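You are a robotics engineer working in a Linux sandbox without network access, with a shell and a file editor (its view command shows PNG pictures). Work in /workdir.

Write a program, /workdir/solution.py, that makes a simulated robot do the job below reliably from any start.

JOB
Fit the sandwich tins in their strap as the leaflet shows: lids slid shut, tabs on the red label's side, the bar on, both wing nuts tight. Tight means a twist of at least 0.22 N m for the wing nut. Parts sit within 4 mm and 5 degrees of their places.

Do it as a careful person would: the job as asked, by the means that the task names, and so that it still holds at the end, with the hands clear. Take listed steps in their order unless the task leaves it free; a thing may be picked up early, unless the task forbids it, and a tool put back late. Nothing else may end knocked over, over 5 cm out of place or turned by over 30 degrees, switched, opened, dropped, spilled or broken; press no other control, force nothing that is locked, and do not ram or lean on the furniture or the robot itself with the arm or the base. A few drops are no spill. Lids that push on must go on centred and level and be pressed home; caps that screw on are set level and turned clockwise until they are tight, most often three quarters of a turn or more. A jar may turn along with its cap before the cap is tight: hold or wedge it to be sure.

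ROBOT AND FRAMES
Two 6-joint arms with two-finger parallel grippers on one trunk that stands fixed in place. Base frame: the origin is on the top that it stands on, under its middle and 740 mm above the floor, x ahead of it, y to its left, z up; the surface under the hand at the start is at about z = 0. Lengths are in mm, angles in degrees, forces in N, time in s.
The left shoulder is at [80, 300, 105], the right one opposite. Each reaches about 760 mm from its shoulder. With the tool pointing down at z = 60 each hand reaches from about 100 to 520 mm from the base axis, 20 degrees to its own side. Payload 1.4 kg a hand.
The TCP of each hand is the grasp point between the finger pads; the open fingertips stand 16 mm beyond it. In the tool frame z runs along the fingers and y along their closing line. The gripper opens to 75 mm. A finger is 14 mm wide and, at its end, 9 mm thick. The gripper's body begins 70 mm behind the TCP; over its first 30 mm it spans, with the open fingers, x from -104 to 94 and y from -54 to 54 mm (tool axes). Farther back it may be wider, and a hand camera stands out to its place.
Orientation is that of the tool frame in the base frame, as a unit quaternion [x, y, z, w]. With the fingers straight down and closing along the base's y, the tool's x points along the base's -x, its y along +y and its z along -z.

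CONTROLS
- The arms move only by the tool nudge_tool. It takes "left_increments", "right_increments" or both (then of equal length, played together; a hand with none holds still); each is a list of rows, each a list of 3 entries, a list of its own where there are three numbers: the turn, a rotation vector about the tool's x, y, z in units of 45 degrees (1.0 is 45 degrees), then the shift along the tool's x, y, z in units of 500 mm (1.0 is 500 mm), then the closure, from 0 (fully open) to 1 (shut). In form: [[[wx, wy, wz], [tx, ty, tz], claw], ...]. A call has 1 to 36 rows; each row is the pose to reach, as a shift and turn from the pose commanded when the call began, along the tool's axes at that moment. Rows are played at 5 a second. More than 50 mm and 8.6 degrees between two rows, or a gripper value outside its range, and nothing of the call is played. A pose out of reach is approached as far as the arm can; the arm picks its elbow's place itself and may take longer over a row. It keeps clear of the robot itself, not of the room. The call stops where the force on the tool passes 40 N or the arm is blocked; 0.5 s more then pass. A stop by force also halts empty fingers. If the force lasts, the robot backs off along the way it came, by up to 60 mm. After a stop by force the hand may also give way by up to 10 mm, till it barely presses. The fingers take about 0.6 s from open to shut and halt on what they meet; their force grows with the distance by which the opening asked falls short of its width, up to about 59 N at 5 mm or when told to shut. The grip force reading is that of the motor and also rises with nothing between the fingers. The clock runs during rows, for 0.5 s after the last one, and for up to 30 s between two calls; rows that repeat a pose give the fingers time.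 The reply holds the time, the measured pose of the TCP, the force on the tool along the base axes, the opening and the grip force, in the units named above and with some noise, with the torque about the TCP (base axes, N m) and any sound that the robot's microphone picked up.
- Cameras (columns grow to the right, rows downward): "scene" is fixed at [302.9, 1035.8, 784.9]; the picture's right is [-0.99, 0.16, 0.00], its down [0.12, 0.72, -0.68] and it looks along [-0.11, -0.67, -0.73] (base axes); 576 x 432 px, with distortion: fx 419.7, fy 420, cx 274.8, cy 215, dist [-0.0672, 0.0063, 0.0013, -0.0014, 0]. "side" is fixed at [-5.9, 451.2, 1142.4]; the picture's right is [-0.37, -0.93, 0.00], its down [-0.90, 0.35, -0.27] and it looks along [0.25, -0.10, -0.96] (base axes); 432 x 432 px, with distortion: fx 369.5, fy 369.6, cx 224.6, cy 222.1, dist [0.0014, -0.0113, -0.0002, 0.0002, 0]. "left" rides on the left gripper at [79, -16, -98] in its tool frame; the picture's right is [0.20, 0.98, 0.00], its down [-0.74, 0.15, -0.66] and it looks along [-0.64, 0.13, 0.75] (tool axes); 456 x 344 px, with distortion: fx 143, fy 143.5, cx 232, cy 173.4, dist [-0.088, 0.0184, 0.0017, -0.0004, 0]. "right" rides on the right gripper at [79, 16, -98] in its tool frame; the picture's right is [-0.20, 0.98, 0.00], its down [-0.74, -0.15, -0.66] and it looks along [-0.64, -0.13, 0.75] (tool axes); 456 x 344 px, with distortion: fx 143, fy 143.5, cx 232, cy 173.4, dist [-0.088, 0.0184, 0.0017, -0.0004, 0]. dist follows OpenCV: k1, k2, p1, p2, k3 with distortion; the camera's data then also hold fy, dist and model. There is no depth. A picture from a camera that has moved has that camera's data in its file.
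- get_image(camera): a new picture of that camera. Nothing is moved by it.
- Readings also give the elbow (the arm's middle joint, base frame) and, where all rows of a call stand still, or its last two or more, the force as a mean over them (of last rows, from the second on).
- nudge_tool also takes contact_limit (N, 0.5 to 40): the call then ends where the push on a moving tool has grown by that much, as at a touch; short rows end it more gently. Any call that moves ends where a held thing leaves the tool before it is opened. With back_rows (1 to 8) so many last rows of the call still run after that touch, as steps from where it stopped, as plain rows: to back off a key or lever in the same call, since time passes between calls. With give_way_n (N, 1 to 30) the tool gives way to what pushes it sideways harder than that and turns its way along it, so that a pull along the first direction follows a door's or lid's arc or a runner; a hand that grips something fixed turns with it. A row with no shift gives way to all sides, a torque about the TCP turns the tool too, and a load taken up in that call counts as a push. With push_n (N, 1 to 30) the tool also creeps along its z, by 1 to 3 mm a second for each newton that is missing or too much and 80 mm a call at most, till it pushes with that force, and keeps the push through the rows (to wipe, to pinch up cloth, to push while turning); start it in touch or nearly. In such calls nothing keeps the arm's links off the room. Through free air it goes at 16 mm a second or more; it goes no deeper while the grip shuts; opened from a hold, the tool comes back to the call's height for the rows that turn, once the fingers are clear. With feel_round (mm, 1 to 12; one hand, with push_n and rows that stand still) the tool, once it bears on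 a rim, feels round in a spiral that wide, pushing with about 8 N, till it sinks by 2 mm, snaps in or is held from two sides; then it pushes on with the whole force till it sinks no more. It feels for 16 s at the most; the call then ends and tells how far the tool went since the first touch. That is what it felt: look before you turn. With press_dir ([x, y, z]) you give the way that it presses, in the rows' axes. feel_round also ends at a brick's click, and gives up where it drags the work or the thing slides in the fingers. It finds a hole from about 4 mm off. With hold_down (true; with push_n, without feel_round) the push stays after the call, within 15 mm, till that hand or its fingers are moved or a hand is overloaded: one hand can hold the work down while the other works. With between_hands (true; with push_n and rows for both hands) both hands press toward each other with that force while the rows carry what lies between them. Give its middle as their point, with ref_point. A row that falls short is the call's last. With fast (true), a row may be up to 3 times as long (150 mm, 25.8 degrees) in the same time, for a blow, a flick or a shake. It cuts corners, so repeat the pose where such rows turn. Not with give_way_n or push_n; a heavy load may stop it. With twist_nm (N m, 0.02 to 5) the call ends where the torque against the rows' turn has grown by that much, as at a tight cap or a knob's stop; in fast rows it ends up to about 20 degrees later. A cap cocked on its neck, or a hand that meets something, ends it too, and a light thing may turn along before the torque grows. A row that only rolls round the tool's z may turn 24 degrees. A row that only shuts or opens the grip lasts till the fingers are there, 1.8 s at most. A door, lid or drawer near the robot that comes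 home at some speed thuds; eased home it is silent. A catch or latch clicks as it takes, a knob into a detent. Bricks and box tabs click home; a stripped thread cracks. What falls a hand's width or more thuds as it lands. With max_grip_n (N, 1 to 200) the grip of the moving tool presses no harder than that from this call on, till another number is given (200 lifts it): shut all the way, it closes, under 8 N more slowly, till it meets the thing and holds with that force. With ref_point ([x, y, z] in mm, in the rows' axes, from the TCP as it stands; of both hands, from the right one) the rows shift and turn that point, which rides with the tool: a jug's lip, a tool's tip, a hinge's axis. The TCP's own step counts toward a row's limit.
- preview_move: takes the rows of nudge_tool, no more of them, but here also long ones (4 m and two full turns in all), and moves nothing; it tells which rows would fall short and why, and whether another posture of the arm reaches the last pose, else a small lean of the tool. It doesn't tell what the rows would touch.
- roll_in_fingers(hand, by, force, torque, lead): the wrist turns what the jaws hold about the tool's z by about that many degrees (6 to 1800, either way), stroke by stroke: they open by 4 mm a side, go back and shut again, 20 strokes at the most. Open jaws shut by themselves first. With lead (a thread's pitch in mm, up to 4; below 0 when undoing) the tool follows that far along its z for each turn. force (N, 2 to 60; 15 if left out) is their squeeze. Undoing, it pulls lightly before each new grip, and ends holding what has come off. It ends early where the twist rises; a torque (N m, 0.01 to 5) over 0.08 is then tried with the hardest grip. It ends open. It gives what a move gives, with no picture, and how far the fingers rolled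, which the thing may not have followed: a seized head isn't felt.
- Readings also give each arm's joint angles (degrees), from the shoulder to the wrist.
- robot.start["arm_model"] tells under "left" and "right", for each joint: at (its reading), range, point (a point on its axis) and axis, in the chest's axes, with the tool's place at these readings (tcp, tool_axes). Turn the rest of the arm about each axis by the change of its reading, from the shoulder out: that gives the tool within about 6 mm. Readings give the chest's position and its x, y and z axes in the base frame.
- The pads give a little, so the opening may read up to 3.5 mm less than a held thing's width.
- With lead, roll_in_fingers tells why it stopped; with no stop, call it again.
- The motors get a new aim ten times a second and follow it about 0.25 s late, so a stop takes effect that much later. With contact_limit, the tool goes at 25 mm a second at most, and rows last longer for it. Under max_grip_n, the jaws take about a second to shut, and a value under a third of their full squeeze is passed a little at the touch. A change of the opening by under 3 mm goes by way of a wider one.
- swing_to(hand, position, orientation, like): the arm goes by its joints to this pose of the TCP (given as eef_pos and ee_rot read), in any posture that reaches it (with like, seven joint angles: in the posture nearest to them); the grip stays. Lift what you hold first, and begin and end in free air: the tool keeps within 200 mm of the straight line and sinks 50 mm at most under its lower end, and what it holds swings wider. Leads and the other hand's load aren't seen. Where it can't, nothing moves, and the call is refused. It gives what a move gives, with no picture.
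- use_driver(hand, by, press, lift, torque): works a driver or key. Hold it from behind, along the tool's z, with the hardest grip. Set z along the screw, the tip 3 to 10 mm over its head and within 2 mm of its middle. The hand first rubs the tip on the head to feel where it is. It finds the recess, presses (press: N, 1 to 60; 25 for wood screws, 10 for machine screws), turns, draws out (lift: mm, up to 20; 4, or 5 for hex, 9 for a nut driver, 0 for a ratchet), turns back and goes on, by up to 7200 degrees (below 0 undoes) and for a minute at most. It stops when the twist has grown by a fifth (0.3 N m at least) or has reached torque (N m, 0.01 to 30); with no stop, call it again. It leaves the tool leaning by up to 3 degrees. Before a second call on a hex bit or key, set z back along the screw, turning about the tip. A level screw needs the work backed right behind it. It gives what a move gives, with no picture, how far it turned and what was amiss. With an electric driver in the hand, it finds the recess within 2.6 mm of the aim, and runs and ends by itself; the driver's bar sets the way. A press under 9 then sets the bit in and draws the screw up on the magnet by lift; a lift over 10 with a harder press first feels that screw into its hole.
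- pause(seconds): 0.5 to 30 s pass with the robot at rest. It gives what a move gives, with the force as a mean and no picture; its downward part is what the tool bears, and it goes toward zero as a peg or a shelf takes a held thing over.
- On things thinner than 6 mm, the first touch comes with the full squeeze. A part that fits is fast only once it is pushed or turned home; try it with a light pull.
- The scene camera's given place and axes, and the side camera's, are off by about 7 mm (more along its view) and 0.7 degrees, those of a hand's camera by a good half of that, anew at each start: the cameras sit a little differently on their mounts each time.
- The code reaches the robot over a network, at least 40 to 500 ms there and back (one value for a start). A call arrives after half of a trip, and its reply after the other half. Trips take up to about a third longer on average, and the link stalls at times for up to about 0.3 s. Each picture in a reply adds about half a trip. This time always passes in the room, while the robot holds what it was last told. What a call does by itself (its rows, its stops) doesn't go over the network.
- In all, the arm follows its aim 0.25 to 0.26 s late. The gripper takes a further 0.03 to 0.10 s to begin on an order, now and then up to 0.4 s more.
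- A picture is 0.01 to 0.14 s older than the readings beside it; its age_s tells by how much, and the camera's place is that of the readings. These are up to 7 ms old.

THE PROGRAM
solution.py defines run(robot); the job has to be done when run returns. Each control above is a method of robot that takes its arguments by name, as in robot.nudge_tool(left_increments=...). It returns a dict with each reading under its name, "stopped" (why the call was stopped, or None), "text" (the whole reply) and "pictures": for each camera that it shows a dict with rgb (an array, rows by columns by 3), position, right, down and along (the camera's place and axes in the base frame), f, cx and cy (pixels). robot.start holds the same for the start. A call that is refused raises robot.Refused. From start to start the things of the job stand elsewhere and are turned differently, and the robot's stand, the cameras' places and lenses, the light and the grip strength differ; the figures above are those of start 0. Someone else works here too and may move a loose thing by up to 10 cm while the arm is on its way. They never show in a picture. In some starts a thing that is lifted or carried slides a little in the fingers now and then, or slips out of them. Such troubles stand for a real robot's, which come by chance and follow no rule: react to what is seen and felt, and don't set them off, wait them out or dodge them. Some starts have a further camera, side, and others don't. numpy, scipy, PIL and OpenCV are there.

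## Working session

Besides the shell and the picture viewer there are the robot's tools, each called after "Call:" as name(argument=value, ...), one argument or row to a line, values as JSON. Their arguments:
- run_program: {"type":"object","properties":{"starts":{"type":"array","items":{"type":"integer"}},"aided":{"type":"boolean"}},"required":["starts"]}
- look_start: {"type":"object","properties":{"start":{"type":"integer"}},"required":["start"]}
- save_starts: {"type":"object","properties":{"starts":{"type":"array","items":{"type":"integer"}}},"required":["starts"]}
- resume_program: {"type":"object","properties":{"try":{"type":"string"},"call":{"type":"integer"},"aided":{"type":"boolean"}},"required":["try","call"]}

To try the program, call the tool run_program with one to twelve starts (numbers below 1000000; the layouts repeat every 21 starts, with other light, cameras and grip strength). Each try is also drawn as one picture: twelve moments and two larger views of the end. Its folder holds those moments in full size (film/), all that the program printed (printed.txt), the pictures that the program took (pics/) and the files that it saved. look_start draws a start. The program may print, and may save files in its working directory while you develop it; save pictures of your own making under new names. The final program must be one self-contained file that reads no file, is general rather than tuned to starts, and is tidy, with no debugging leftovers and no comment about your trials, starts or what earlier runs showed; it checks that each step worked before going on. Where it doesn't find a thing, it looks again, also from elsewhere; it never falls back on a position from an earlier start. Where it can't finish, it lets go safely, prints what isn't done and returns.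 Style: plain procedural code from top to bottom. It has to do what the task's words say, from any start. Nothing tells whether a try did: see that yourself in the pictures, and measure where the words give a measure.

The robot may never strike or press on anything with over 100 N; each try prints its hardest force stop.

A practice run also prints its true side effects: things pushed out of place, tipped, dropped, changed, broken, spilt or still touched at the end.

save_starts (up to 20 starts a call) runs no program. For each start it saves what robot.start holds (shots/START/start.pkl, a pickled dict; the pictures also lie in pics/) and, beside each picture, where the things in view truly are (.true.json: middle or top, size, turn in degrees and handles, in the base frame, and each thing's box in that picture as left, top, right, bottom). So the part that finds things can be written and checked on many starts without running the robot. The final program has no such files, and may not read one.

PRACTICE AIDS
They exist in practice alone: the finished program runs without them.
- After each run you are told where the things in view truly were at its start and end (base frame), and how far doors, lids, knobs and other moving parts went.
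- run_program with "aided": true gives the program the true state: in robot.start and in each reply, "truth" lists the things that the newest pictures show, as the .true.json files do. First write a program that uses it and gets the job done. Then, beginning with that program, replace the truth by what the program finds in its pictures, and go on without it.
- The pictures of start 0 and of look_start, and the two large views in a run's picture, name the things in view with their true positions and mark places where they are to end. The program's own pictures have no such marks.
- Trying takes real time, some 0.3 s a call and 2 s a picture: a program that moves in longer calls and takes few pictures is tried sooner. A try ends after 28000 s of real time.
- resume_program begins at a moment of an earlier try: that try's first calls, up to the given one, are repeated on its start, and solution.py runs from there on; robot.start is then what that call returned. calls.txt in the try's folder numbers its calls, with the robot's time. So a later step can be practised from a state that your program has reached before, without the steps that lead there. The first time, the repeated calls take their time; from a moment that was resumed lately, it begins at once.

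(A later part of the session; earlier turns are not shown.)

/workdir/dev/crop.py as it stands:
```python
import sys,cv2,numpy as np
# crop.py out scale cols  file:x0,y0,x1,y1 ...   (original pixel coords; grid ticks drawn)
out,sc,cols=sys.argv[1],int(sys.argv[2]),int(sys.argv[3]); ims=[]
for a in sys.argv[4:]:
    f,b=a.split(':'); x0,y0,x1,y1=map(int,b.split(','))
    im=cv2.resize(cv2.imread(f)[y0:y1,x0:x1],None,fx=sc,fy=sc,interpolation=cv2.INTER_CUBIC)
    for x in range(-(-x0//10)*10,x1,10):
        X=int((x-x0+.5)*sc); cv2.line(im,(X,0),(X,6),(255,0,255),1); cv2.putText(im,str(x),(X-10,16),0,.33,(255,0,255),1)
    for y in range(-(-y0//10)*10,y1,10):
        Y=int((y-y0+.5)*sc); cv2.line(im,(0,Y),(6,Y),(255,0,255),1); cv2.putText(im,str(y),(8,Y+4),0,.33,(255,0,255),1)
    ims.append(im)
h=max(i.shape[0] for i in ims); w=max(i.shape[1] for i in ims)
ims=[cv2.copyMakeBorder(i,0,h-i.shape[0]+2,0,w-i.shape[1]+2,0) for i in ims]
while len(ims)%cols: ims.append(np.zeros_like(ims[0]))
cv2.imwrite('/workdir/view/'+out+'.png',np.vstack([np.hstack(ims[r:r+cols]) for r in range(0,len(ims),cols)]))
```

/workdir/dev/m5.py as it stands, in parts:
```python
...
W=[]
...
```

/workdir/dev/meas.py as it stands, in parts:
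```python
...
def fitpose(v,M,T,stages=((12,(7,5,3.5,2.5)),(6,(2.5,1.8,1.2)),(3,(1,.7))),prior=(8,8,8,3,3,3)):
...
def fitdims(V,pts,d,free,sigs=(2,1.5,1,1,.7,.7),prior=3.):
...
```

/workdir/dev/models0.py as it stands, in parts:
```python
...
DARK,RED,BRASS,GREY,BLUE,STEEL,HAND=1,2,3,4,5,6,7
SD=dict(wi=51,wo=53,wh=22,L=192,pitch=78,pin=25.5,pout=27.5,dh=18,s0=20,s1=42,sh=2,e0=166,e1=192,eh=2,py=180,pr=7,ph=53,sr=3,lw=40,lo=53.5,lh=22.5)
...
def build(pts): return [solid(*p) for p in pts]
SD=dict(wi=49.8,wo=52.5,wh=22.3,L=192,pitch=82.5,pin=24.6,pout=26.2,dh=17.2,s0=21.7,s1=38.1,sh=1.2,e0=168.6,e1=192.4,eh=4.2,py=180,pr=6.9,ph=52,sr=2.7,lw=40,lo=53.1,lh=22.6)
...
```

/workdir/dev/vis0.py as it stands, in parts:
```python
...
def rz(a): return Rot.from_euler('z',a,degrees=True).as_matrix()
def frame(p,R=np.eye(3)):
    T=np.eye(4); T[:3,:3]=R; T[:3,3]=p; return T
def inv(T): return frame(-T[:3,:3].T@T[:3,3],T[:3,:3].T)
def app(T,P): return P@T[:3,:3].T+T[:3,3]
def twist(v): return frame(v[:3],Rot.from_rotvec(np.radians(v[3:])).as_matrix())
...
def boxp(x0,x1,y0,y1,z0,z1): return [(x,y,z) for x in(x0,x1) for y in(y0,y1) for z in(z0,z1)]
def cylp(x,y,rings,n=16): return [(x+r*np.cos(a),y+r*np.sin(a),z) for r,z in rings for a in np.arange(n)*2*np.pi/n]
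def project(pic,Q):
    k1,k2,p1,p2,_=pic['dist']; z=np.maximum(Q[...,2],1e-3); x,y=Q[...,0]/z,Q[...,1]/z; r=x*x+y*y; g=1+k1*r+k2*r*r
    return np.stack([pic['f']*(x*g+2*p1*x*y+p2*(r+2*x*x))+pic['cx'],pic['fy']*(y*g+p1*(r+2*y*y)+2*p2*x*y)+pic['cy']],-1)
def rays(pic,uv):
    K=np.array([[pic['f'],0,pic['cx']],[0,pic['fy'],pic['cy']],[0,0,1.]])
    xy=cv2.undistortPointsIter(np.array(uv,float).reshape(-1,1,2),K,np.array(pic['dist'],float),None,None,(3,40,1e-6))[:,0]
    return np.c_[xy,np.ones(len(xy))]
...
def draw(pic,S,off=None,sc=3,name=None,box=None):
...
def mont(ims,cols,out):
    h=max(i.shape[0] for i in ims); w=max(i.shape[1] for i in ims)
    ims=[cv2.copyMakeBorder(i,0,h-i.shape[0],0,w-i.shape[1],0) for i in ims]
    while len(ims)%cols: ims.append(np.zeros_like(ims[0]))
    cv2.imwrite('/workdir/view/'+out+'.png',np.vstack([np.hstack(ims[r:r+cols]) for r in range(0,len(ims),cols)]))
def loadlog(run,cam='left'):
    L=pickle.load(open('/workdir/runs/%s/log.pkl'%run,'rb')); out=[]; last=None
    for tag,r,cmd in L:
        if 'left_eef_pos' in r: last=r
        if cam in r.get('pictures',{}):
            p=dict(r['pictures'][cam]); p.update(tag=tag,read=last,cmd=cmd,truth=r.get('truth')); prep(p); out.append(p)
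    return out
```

View /workdir/view/b.png

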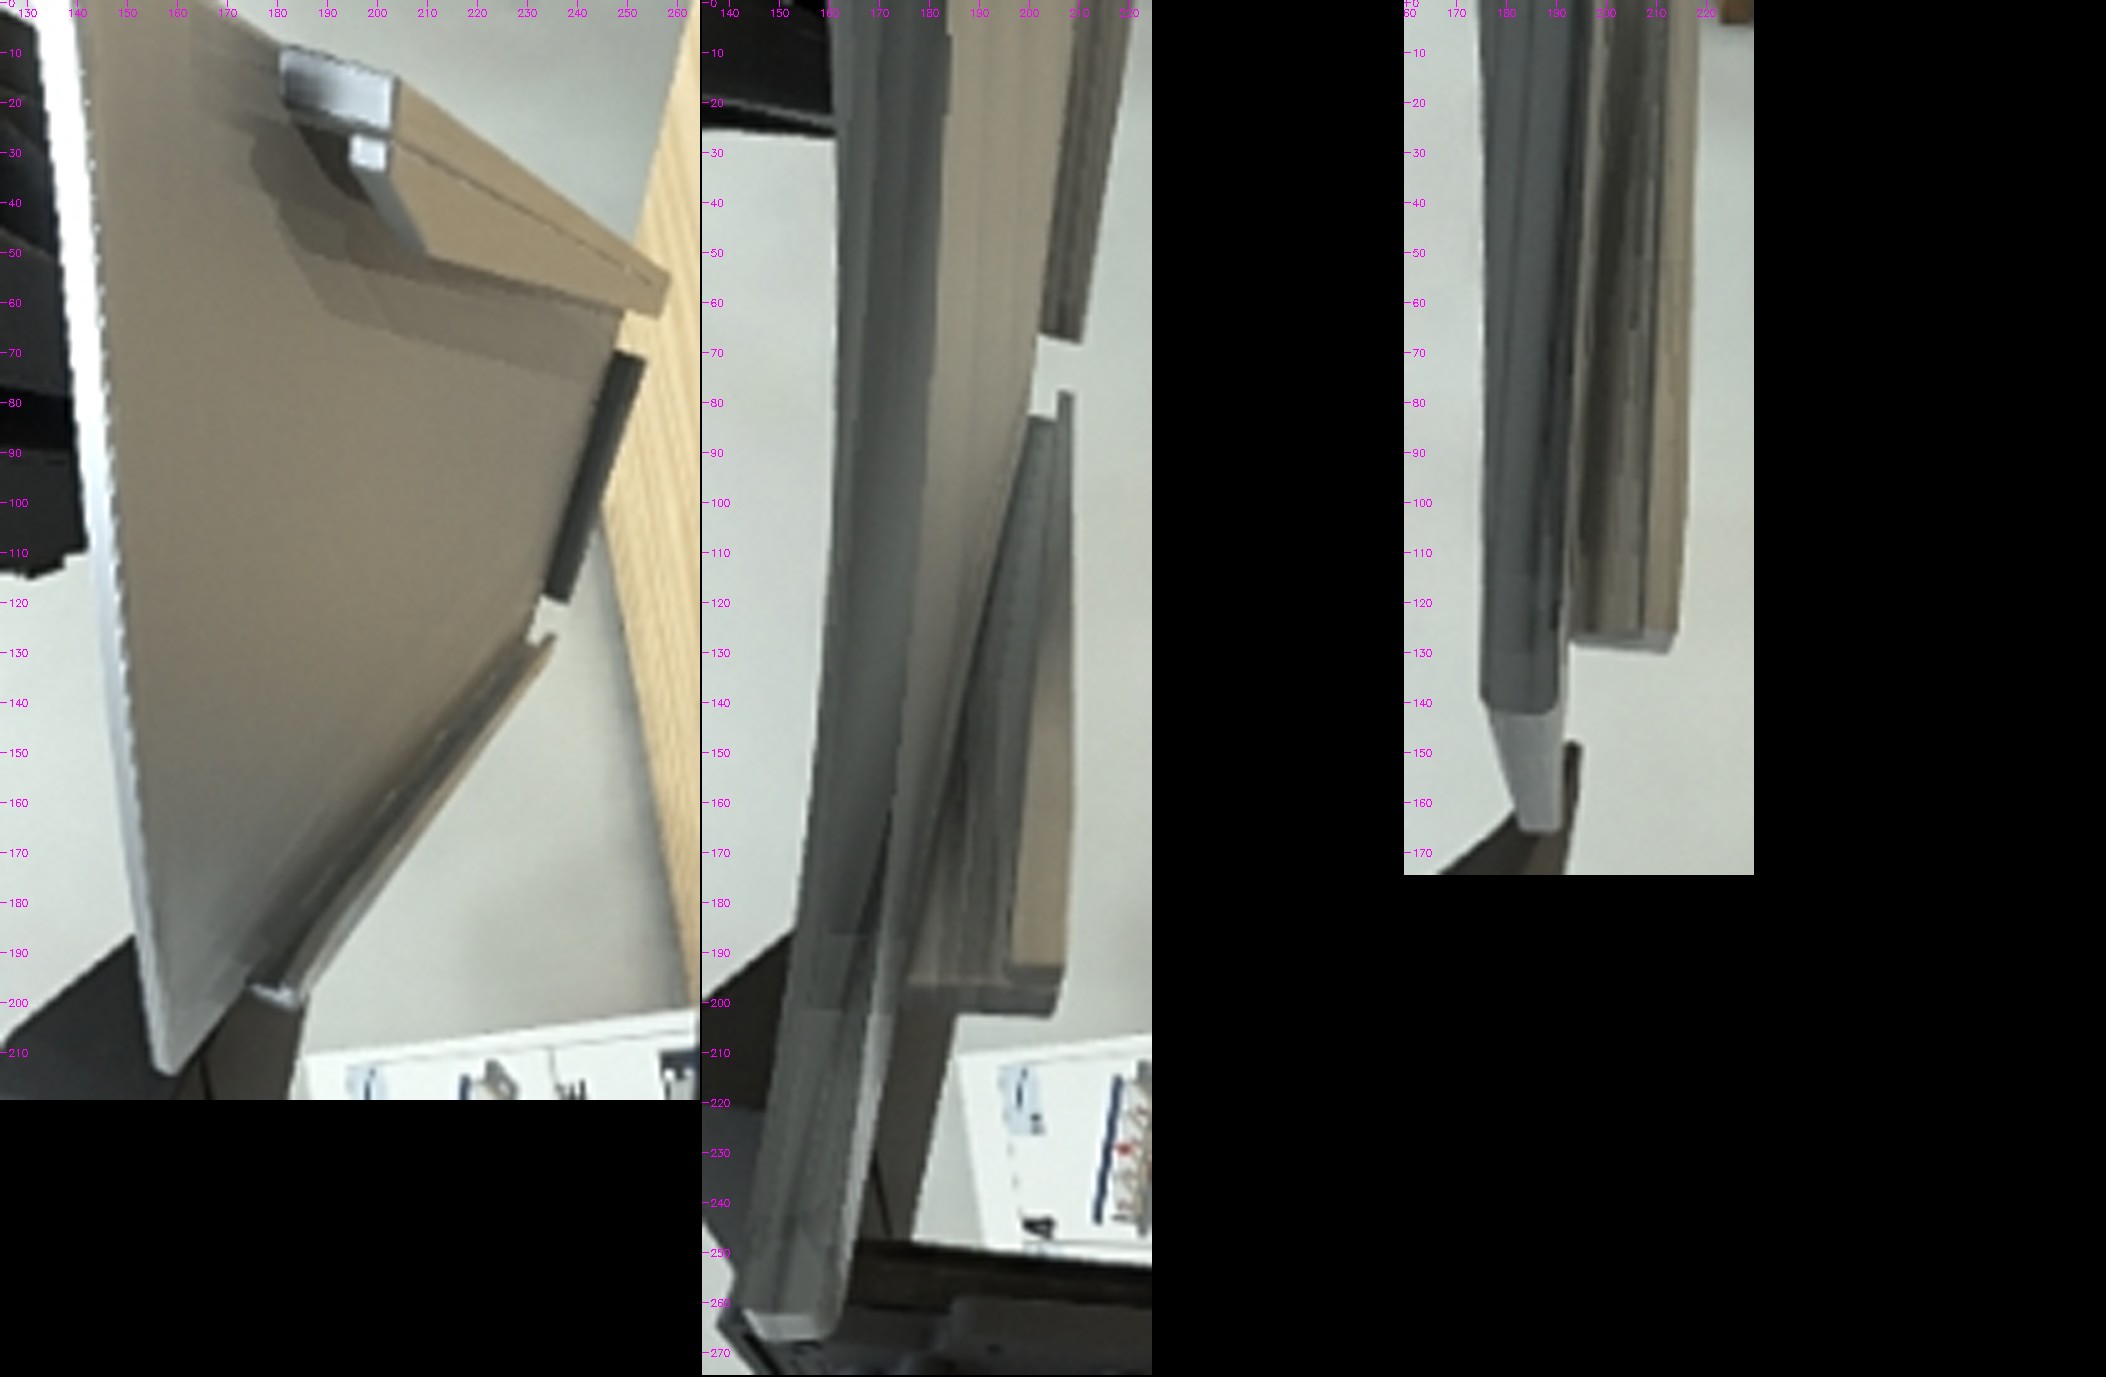

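```bash
cd /workdir/dev; cat > m6.py <<'EOF'
from vis0 import *
import json
from scipy.optimize import least_squares
pic=dict(f=143,fy=143.5,cx=232,cy=173.4,dist=[-0.088,0.0184,0.0017,-0.0004,0])
d0=dict(z0=6,th=2,c1=42,ci=28.7,fe=27.5,fi=25.5,ft=35,fz=1.5,sw=20,sz=2,sx=-50,fr=51.5)
def pts(d,s):
    globals().update(d); w=30.5; r=-51.5
    A=[((c1,s*w,z0),(180.5,8.5)),((c1,s*w,0),(204.3,14.3)),((c1,s*ci,0),(202.8,27.5)),((c1,s*ci,z0),(181,20.3)),((c1,s*fe,0),(201.6,33.6)),((c1,s*fe,fz),(194.6,32.3)),
       ((ft,s*fi,0),(210,51)),((r,s*w,0),(258.5,54.3)),((r,s*fi,0),(256.3,62.8)),((sx,s*sw,sz),(253.6,71)),((sx,-s*sw,sz),(238,120)),((r,s*sw,z0),(247.3,69.3)),((r,-s*sw,z0),(232.8,118.3)),
       ((r,-s*fi,0),(235.3,126.3)),((r,-s*ci,z0),(229.6,127.7)),((c1,-s*w,0),(184.3,201.3)),((fr,-s*w,z0),(159,214.3)),((fr,-s*w,z0+th),(155.3,212))]
    B=[((sx,-s*sw,sz),(210.5,68)),((r,-s*sw,z0),(201.7,66)),((r,-s*fi,0),(208.7,78)),((r,-s*fi,fz),(205.7,77.5)),((r,-s*ci,fz),(205.3,83.3)),((r,-s*ci,z0),(199.7,82.5)),
       ((c1,-s*w,0),(205,202.6)),((c1,-s*ci,z0),(175.5,196.3)),((c1,-s*fe,0),(206.8,192.7)),((c1,-s*fe,fz),(196.3,192.3)),((fr,-s*w,z0),(160.5,267)),((fr,-s*w,z0+th),(145,267.3))]
    return [(np.array([a for a,b in L],float),np.array([b for a,b in L],float)) for L in(A,B)]
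for s in(1,-1):
    x0=[]
    for X,U in pts(d0,s):
        ok,rv,tv=cv2.solvePnP(X,rays(pic,U)[:,:2].copy(),np.eye(3),None,flags=cv2.SOLVEPNP_SQPNP); x0+=[*tv.ravel(),*np.degrees(rv.ravel())]
    def res(x):
        d=dict(zip(d0,x[12:])); return np.r_[np.concatenate([(project(pic,app(twist(x[6*i:6*i+6]),X))-U).ravel() for i,(X,U) in enumerate(pts(d,s))]),(x[12:]-list(d0.values()))/5]
    r=least_squares(res,np.r_[x0,list(d0.values())],loss='soft_l1',f_scale=.5); print(s,r.cost,{k:round(float(v),2) for k,v in zip(d0,r.x[12:])}); print(r.fun.round(1))
EOF
python m6.py
```

```text
1 5.0074677730156845 {'z0': 5.18, 'th': 2.17, 'c1': 38.01, 'ci': 28.75, 'fe': 27.62, 'fi': 25.14, 'ft': 32.57, 'fz': 1.71, 'sw': 19.59, 'sz': -0.07, 'sx': -51.94, 'fr': 48.13}
[ 0.2 -0.1 -0.1  1.6  0.  -0.2 -0.8 -0.1  0.3  0.6 -0.  -0.4  0.  -0.3
  0.4  0.2 -0.2  0.2 -0.   0.5  0.   0.2 -0.4 -0.3 -0.3 -0.1  0.7 -0.4
  0.2 -0.3 -0.5  0.1  0.9 -0.  -0.1  0.1 -0.2  0.1 -0.1  0.   0.1  0.
  0.4 -0.1 -0.   0.2  0.1 -0.2 -0.3  0.3 -0.9 -1.2 -0.1  0.1  0.  -0.1
  2.9 -0.   0.   0.2 -0.2  0.  -0.8  0.   0.  -0.1 -0.5  0.  -0.1 -0.4
 -0.4 -0.7]
-1 6.26894833856846 {'z0': -5.17, 'th': -2.17, 'c1': 38.04, 'ci': 28.75, 'fe': 27.62, 'fi': 25.14, 'ft': 32.59, 'fz': -1.7, 'sw': 19.59, 'sz': 0.11, 'sx': -51.89, 'fr': 48.15}
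[ 0.2 -0.1 -0.1  1.6  0.  -0.2 -0.8 -0.1  0.3  0.6 -0.  -0.4  0.  -0.3
  0.4  0.2 -0.2  0.2  0.   0.5  0.   0.2 -0.4 -0.3 -0.3 -0.1  0.7 -0.4
  0.2 -0.3 -0.6  0.1  0.9 -0.1 -0.   0.1 -0.2  0.1 -0.1  0.   0.1  0.
  0.4 -0.1 -0.   0.2  0.1 -0.2 -0.3  0.3 -0.9 -1.2 -0.1  0.1  0.  -0.1
  2.9 -0.   0.   0.2 -2.2 -0.8 -0.8  0.   0.  -0.1 -0.5 -0.6 -0.1 -0.4
 -0.4 -0.7]
```

```bash
cd /workdir/dev; cat >> models0.py <<'EOF'
LD=dict(l=50,w=30.5,z0=5.2,z1=7.3,c1=40,ci=28.75,fi=25.1,fz=1.7,t0=-47,t1=-19,tw=2,th=25,tc=3,sw=20,sx=-53,sz=7.3)
def lid_pts(d):
    o=[(boxp(-d['l'],d['l'],-d['w'],d['w'],d['z0'],d['z1']),GREY),
       (boxp(d['t0'],d['t1'],-d['tw'],d['tw'],d['z1']-1,d['th']-d['tc'])+boxp(d['t0']+d['tc'],d['t1']-d['tc'],-d['tw'],d['tw'],d['th'],d['th'])[::2],RED),
       (boxp(d['sx'],-d['l'],-d['sw'],d['sw'],0,d['sz']),GREY)]
    for s in(-1,1): o+=[(boxp(-d['l'],d['c1'],s*d['fi'],s*d['w'],0,d['z0']+1),GREY)]
    return o
TD=dict(tl=50,tw=24.5,bl=48.3,bw=22.3,h=48,c=1.4,lw=28,lz=45.5,ll=50,lt=43,le=26)
SD.update(wz=1.5,ez=1.5,dz=1.5,sl=192,sh=1.5,li=49.6,lz=3)
def strap_pts(d):
    o=[]
    for s in(-1,1):
        o+=[(boxp(s*d['wi'],s*d['wo'],-d['L'],d['L'],d['wz'],d['wh']),DARK),(boxp(s*d['s0'],s*d['s1'],-d['sl'],d['sl'],0,d['sh']),DARK),
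            (boxp(-d['wi'],d['wi'],s*d['e0'],s*d['e1'],d['ez'],d['eh']),DARK),(cylp(0,s*d['py'],[(d['pr'],3),(d['pr'],d['ph'])]),DARK),
            (cylp(0,s*d['py'],[(d['sr'],50),(d['sr'],75),(1.7,77)]),STEEL)]
        for k in(-1.5,-.5,.5,1.5): o.append((boxp(-d['wi'],d['wi'],k*d['pitch']+s*d['pin'],k*d['pitch']+s*d['pout'],d['dz'],d['dh']),DARK))
    o.append((boxp(-d['lo'],-d['li'],-d['lw'],d['lw'],d['lz'],d['lh']),RED))
    return o
EOF
cat > m7.py <<'EOF'
from cal import *
out=pickle.load(open('views.pkl','rb')); W=[]
for key,(x,V) in out.items():
    st=[t for u in V if u['truth'] for t in u['truth'] if t['name']=='tin strap'][0]; Tw=frame(st['centre'][:2]+[0],rz(st['yaw']+90))
    G=[dict(v,T=inv(v['Ct'])@Tw) for v in V if 'Ct' in v]
    W+=G if key==15 else G[::3]
d=fitdims(W,strap_pts,SD,[k for k in SD if k not in('py',)],sigs=(1.2,1,.7,.7,.5),prior=1)
M=build(strap_pts(d)); ims=[]
for v in [W[-2],W[-6]]:
    T,S=fitpose(v,M,v['T'],stages=((3,(1,.7)),)); ims.append(draw(v,S,S['e'],sc=4,box=[0,0,456,190]))
mont(ims,1,'a')
EOF
export OMP_NUM_THREADS=1; (python m7.py > strap.txt & (python m5.py lid 260 w,z1,t0,t1,tw,th,tc,sx,sz > lid.txt;python m5.py nut 200 r1,hh,t,a0,az,bz,cz,e,f,fz,g > nut.txt; python m5.py bar 250 w,h > bar.txt); wait); cat strap.txt lid.txt nut.txt bar.txt
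```

```text
wi=49.87(0.05), wo=52.72(0.04), wh=22.73(0.11), L=191.57(0.16), pitch=82.05(0.06), pin=24.00(0.04), pout=26.60(0.04), dh=19.81(0.15), s0=21.67(0.03), s1=38.27(0.04), sh=1.50(0.12), e0=168.18(0.17), e1=192.02(0.17), eh=5.88(0.18), pr=6.88(0.05), ph=52.39(0.20), sr=2.47(0.08), lw=44.91(0.11), lo=53.87(0.07), lh=23.48(0.15), wz=-0.21(0.12), ez=2.32(0.28), dz=2.55(0.15), sl=192.33(0.37), li=49.68(0.08), lz=2.45(0.19)
17
[0.54 0.58 0.72 0.73 0.74 0.75 0.77 0.77 0.78 0.78 0.79 0.8  0.81 0.81 0.83 0.84 0.84]
w=30.48(0.17), z1=7.86(0.31), t0=-46.85(0.49), t1=-19.51(0.43), tw=1.88(0.11), th=25.45(0.47), tc=3.89(0.46), sx=-50.13(0.28), sz=6.70(0.50)
[0.55 0.67 0.7  0.73 0.76 0.78 0.8  0.8  0.81 0.81 0.81 0.82 0.82 0.82 0.83 0.84 0.84]
w=30.23(0.18), z1=7.83(0.30), t0=-47.28(0.40), t1=-19.91(0.37), tw=1.83(0.13), th=25.69(0.43), tc=4.05(0.45), sx=-49.56(0.23), sz=5.06(0.88)
mean shift [-0.43 -0.62 -3.32 -0.15 -0.82 -0.47]
9
[0.41 0.48 0.67 0.68 0.72 0.74 0.75 0.76 0.82]
r1=7.25(0.16), hh=8.33(0.37), t=1.86(0.07), a0=6.02(1.80), az=0.79(1.71), bz=10.58(1.45), cz=18.41(1.52), e=15.06(0.57), f=9.24(0.94), fz=18.24(0.68), g=5.39(1.18)
[0.45 0.5  0.69 0.72 0.74 0.76 0.78 0.79 0.83]
r1=7.23(0.16), hh=8.37(0.37), t=1.87(0.06), a0=6.54(1.73), az=0.20(1.64), bz=10.08(1.44), cz=18.45(1.43), e=15.04(0.54), f=9.02(1.02), fz=17.96(0.68), g=6.02(0.76)
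mean shift [ 0.76  0.41 -0.67 -1.31  0.18  0.09]
11
[0.79 0.79 0.79 0.81 0.81 0.81 0.81 0.82 0.85 0.86 0.86]
w=10.19(0.12), h=7.63(0.21)
[0.81 0.81 0.81 0.82 0.83 0.83 0.83 0.84 0.85 0.86 0.86]
w=10.13(0.12), h=7.05(0.22)
mean shift [ 0.45 -2.67 -0.61  1.48 -4.49  0.52]
```

View /workdir/view/a.png

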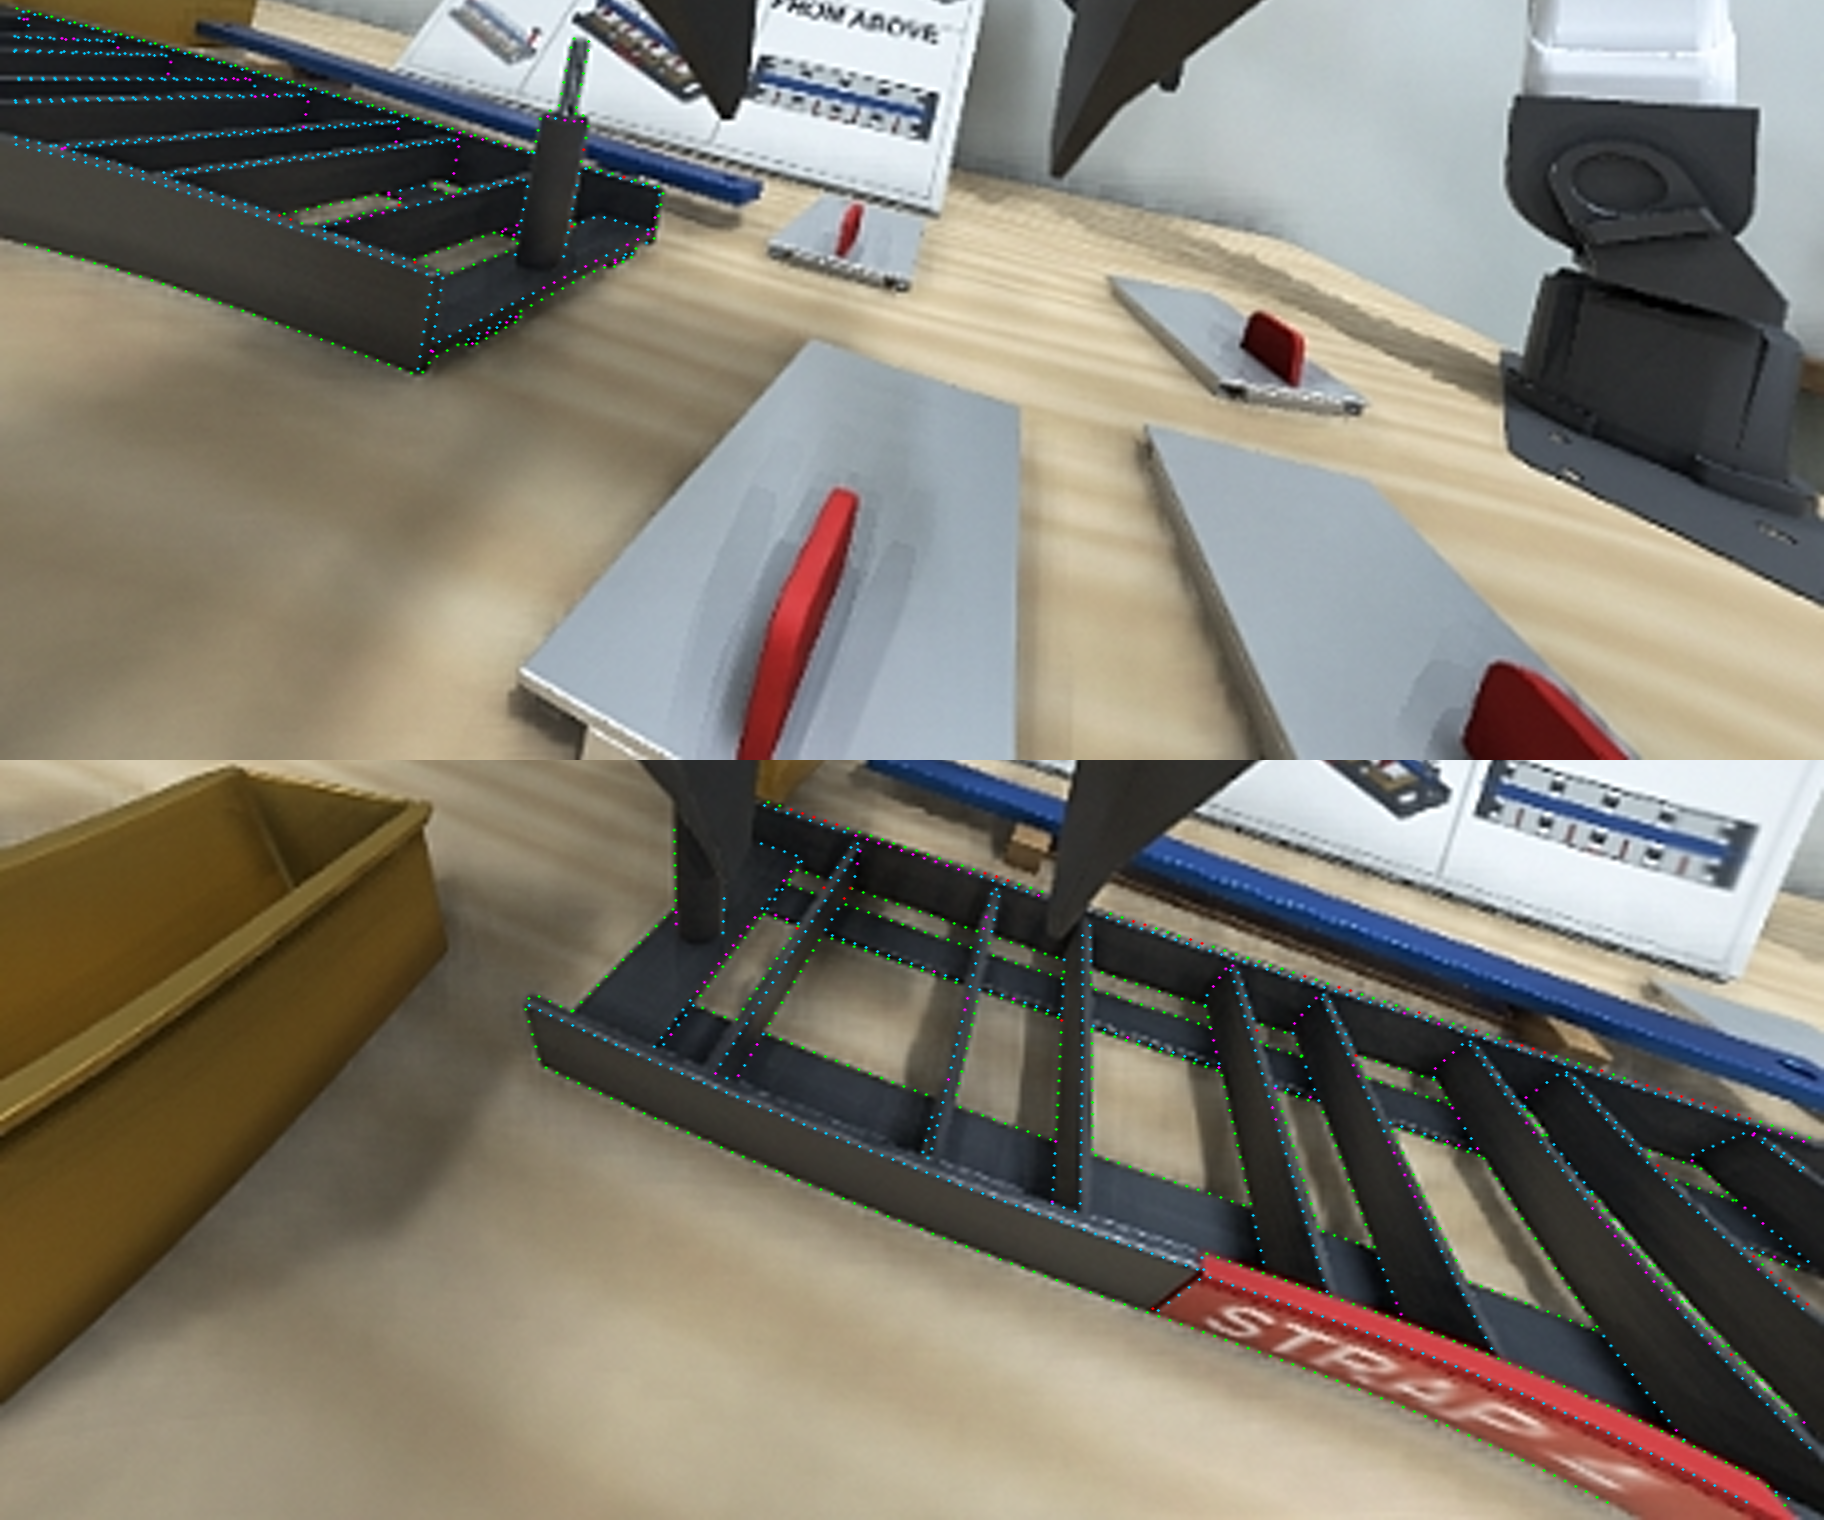

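View /workdir/view/nut.png

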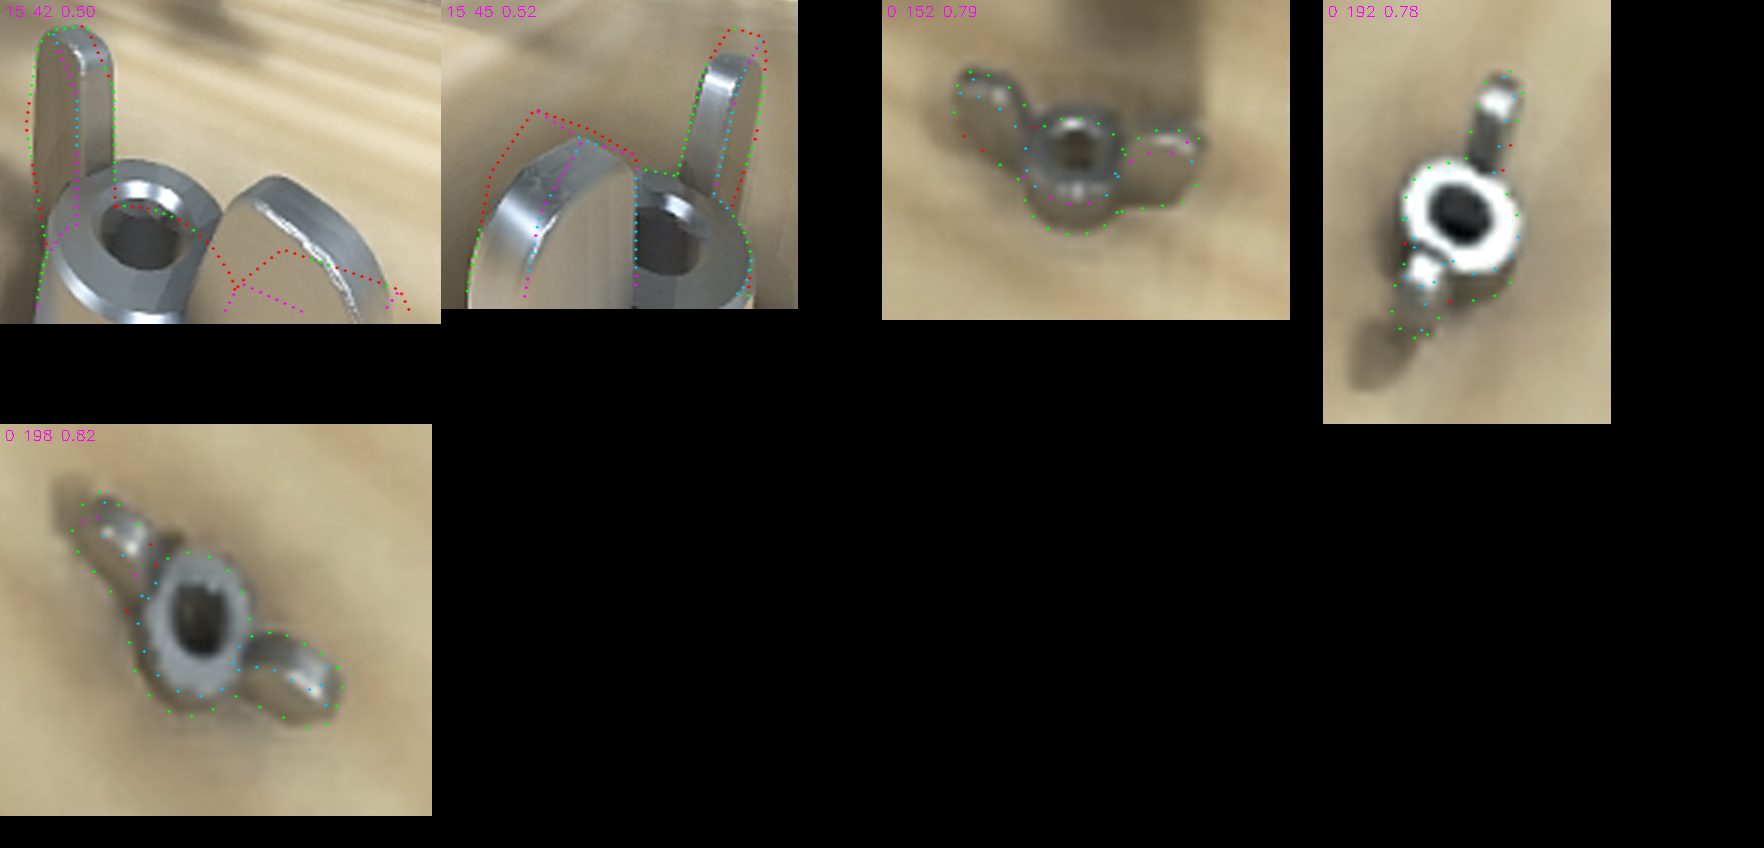

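```bash
cd /workdir; python - <<'EOF'
import sys; sys.path.insert(0,'dev')
from vis0 import *
V=[v for v in loadlog('009_start0') if v['tag']=='finger']
for i,v in enumerate(V):
    print(v['read']['left_grip_width']); im=(255*(v['rgb'][...,::-1]/255.)**.6).astype(np.uint8); cv2.imwrite('view/f%d.png'%i,im)
EOF
python dev/crop.py a 4 2 view/f0.png:105,135,345,344 view/f2.png:105,135,345,344 view/f4.png:105,135,345,344 view/f1.png:105,135,345,344
```

```text
74.9
56.1
30.0
7.9
0.1
75.0
```

View /workdir/view/a.png

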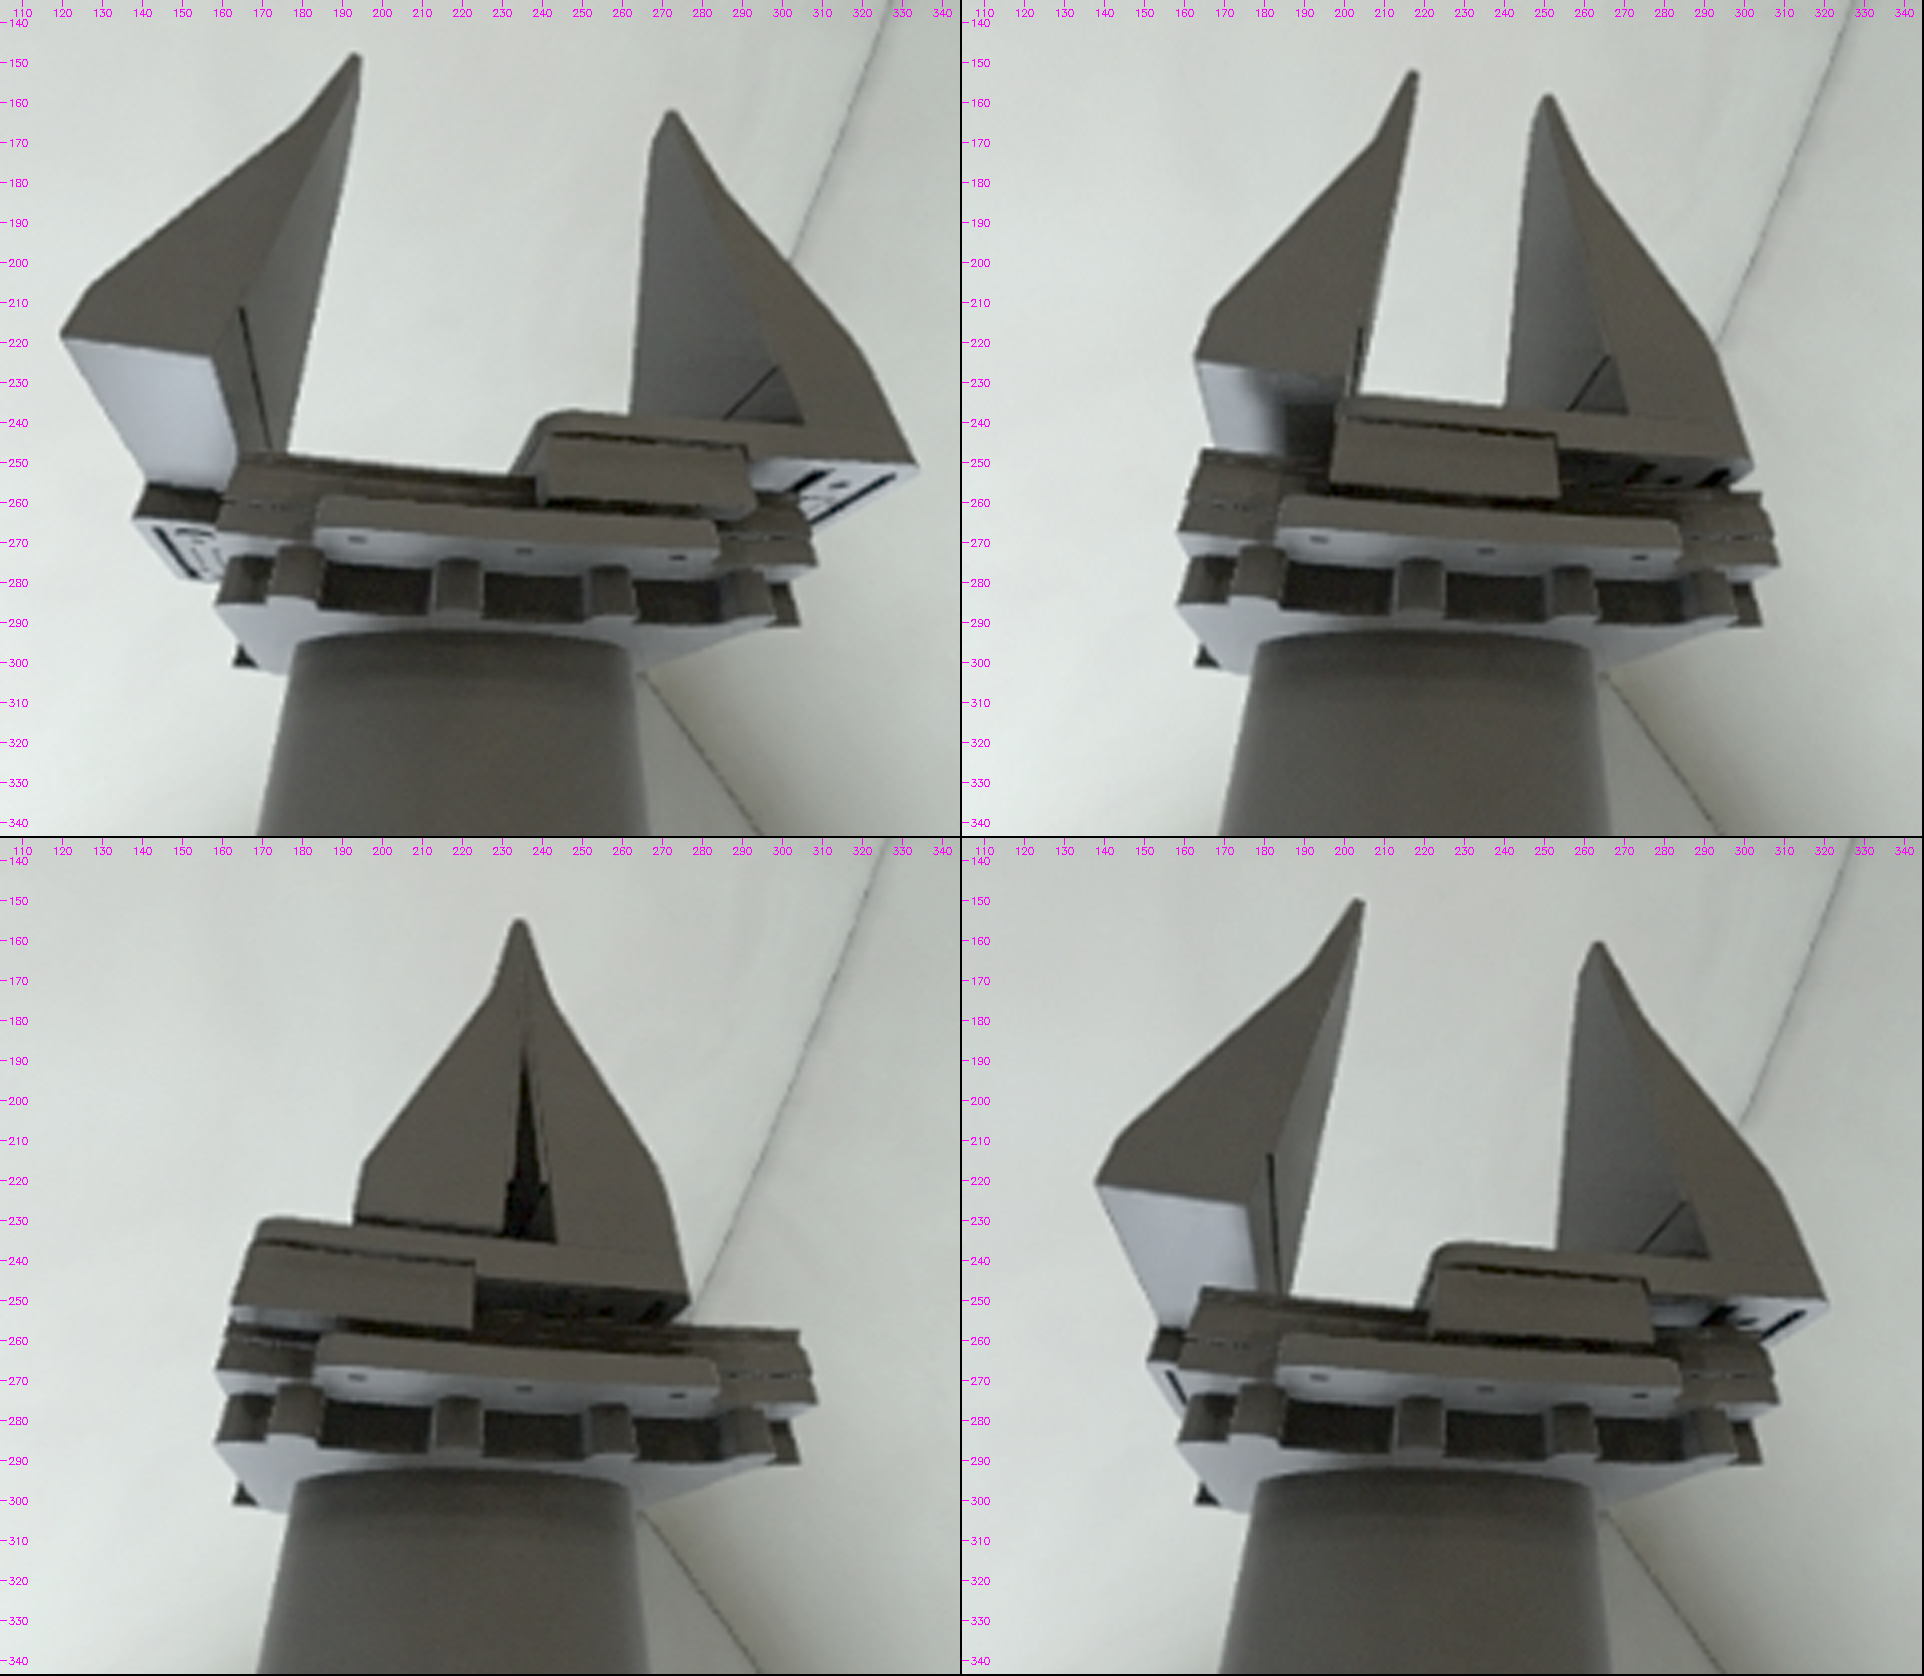

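```bash
cd /workdir/dev; cat > m8.py <<'EOF'
from vis0 import *
from scipy.optimize import least_squares
np.set_printoptions(precision=1,suppress=True,linewidth=170)
pic=dict(f=143,fy=143.5,cx=232,cy=173.4,dist=[-0.088,0.0184,0.0017,-0.0004,0])
m0=twist(np.array([78.55,-16.15,-97.4,-34.36,-27.87,74.7])); W=[75,56.1,30,0]
P={'Atip':[(193.3,147.6),(203.5,149.6),(217.3,151.9),(233.5,154.6)],'Ak1':[(179.5,164),(191.5,166),(207.7,169.3),(227,173)],'Ak2':[(127,206),(143,209.3),(166.7,212.2),(195,216)],
'Aoc':[(119.5,217.7),(137.3,221.2),(162.5,224.3),(192.8,229)],'Aic':[(157.3,223.7),(175,226.3),(200.3,229),(230.5,232)],'Aob':[(141,255.3),(153.5,256.5)],'Apl':[(137.6,264),(150.3,265)],
'Btip':[(272.3,162),(263.5,160.3),(251,158),(234.8,154.8)],'Bik':[(267.5,169.5),(258.8,168),(247,165)],'Bk1':[(286,182),(275.5,179.7),(261.5,178),(242.5,175)],'Bk2':[(319.8,221.5),(309,222),(293,222),(271.5,219)],
'Boc':[(334,250.3),(321.3,250),(302.3,250.8),(277,250.5)],'Bib':[(305.5,240.3),(291.3,239.2),(271,238),(243.3,235.8)],'Bblock':[(291.5,246),(275.8,244.7),(253.5,243),(223,240.5)],'Bblock2':[(241.5,242),(223,240.7),(198,238.5),(168,235.3)]}
for k,U in P.items():
    s=-1 if k[0]=='A' else 1
    r=least_squares(lambda x:np.concatenate([project(pic,app(inv(m0),x+[0,s*w/2,0]))-u for w,u in zip(W,U)]),[0,0,-20.]); print(k,r.x,abs(r.fun).max().round(1))
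def onplane(u,ax,val):
    d=m0[:3,:3]@rays(pic,[u])[0]; t=(val-m0[ax,3])/d[ax]; return m0[:3,3]+t*d
print('A inner far',onplane((176.3,247),1,-38),onplane((194.7,151),1,-38),onplane((186,200),1,-38))
print('B inner far',onplane((262.5,237),1,38),onplane((267.5,169.5),1,38),onplane((265,200),1,38))
EOF
python m8.py; cd ..; python - <<'EOF'
import cv2
ims=[]
for f in ['runs/004_start0/pics/002_left.png','runs/008_start15/pics/065_left.png','runs/008_start15/pics/075_left.png']:
    pass
EOF
python dev/crop.py a 5 3 runs/008_start15/pics/053_left.png:0,95,110,240 runs/008_start15/pics/065_left.png:0,160,110,330 shots/0/pics/000_right.png:0,100,150,344
```

```text
Atip [ 5.5  0.4 15.6] 0.3
Ak1 [  5.1  -5.  -10.5] 1.0
Ak2 [  5.7 -22.5 -53. ] 0.7
Aoc [  6.1 -22.2 -60.6] 0.9
Aic [  7.6  -2.6 -61.4] 0.9
Aob [-48.1 -23.5 -60.2] 0.1
Apl [-51.4 -24.6 -65.5] 0.2
Btip [ 6.1  1.9 14.3] 0.5
Bik [-6.3  2.1 18. ] 0.6
Bk1 [  6.7   7.6 -12.8] 0.7
Bk2 [  2.1  26.8 -46.6] 1.7
Boc [  5.1  24.4 -67.4] 1.5
Bib [  7.3   5.1 -62.5] 0.9
Bblock [  8.2  -5.8 -66.5] 1.1
Bblock2 [  5.2 -33.5 -65.3] 0.4
A inner far [-57.6 -38.  -47.7] [ -7.4 -38.   29.9] [-40.4 -38.   -8.6]
B inner far [-42.6  38.  -37.8] [-4.  38.  14.3] [-23.1  38.   -9.7]
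```

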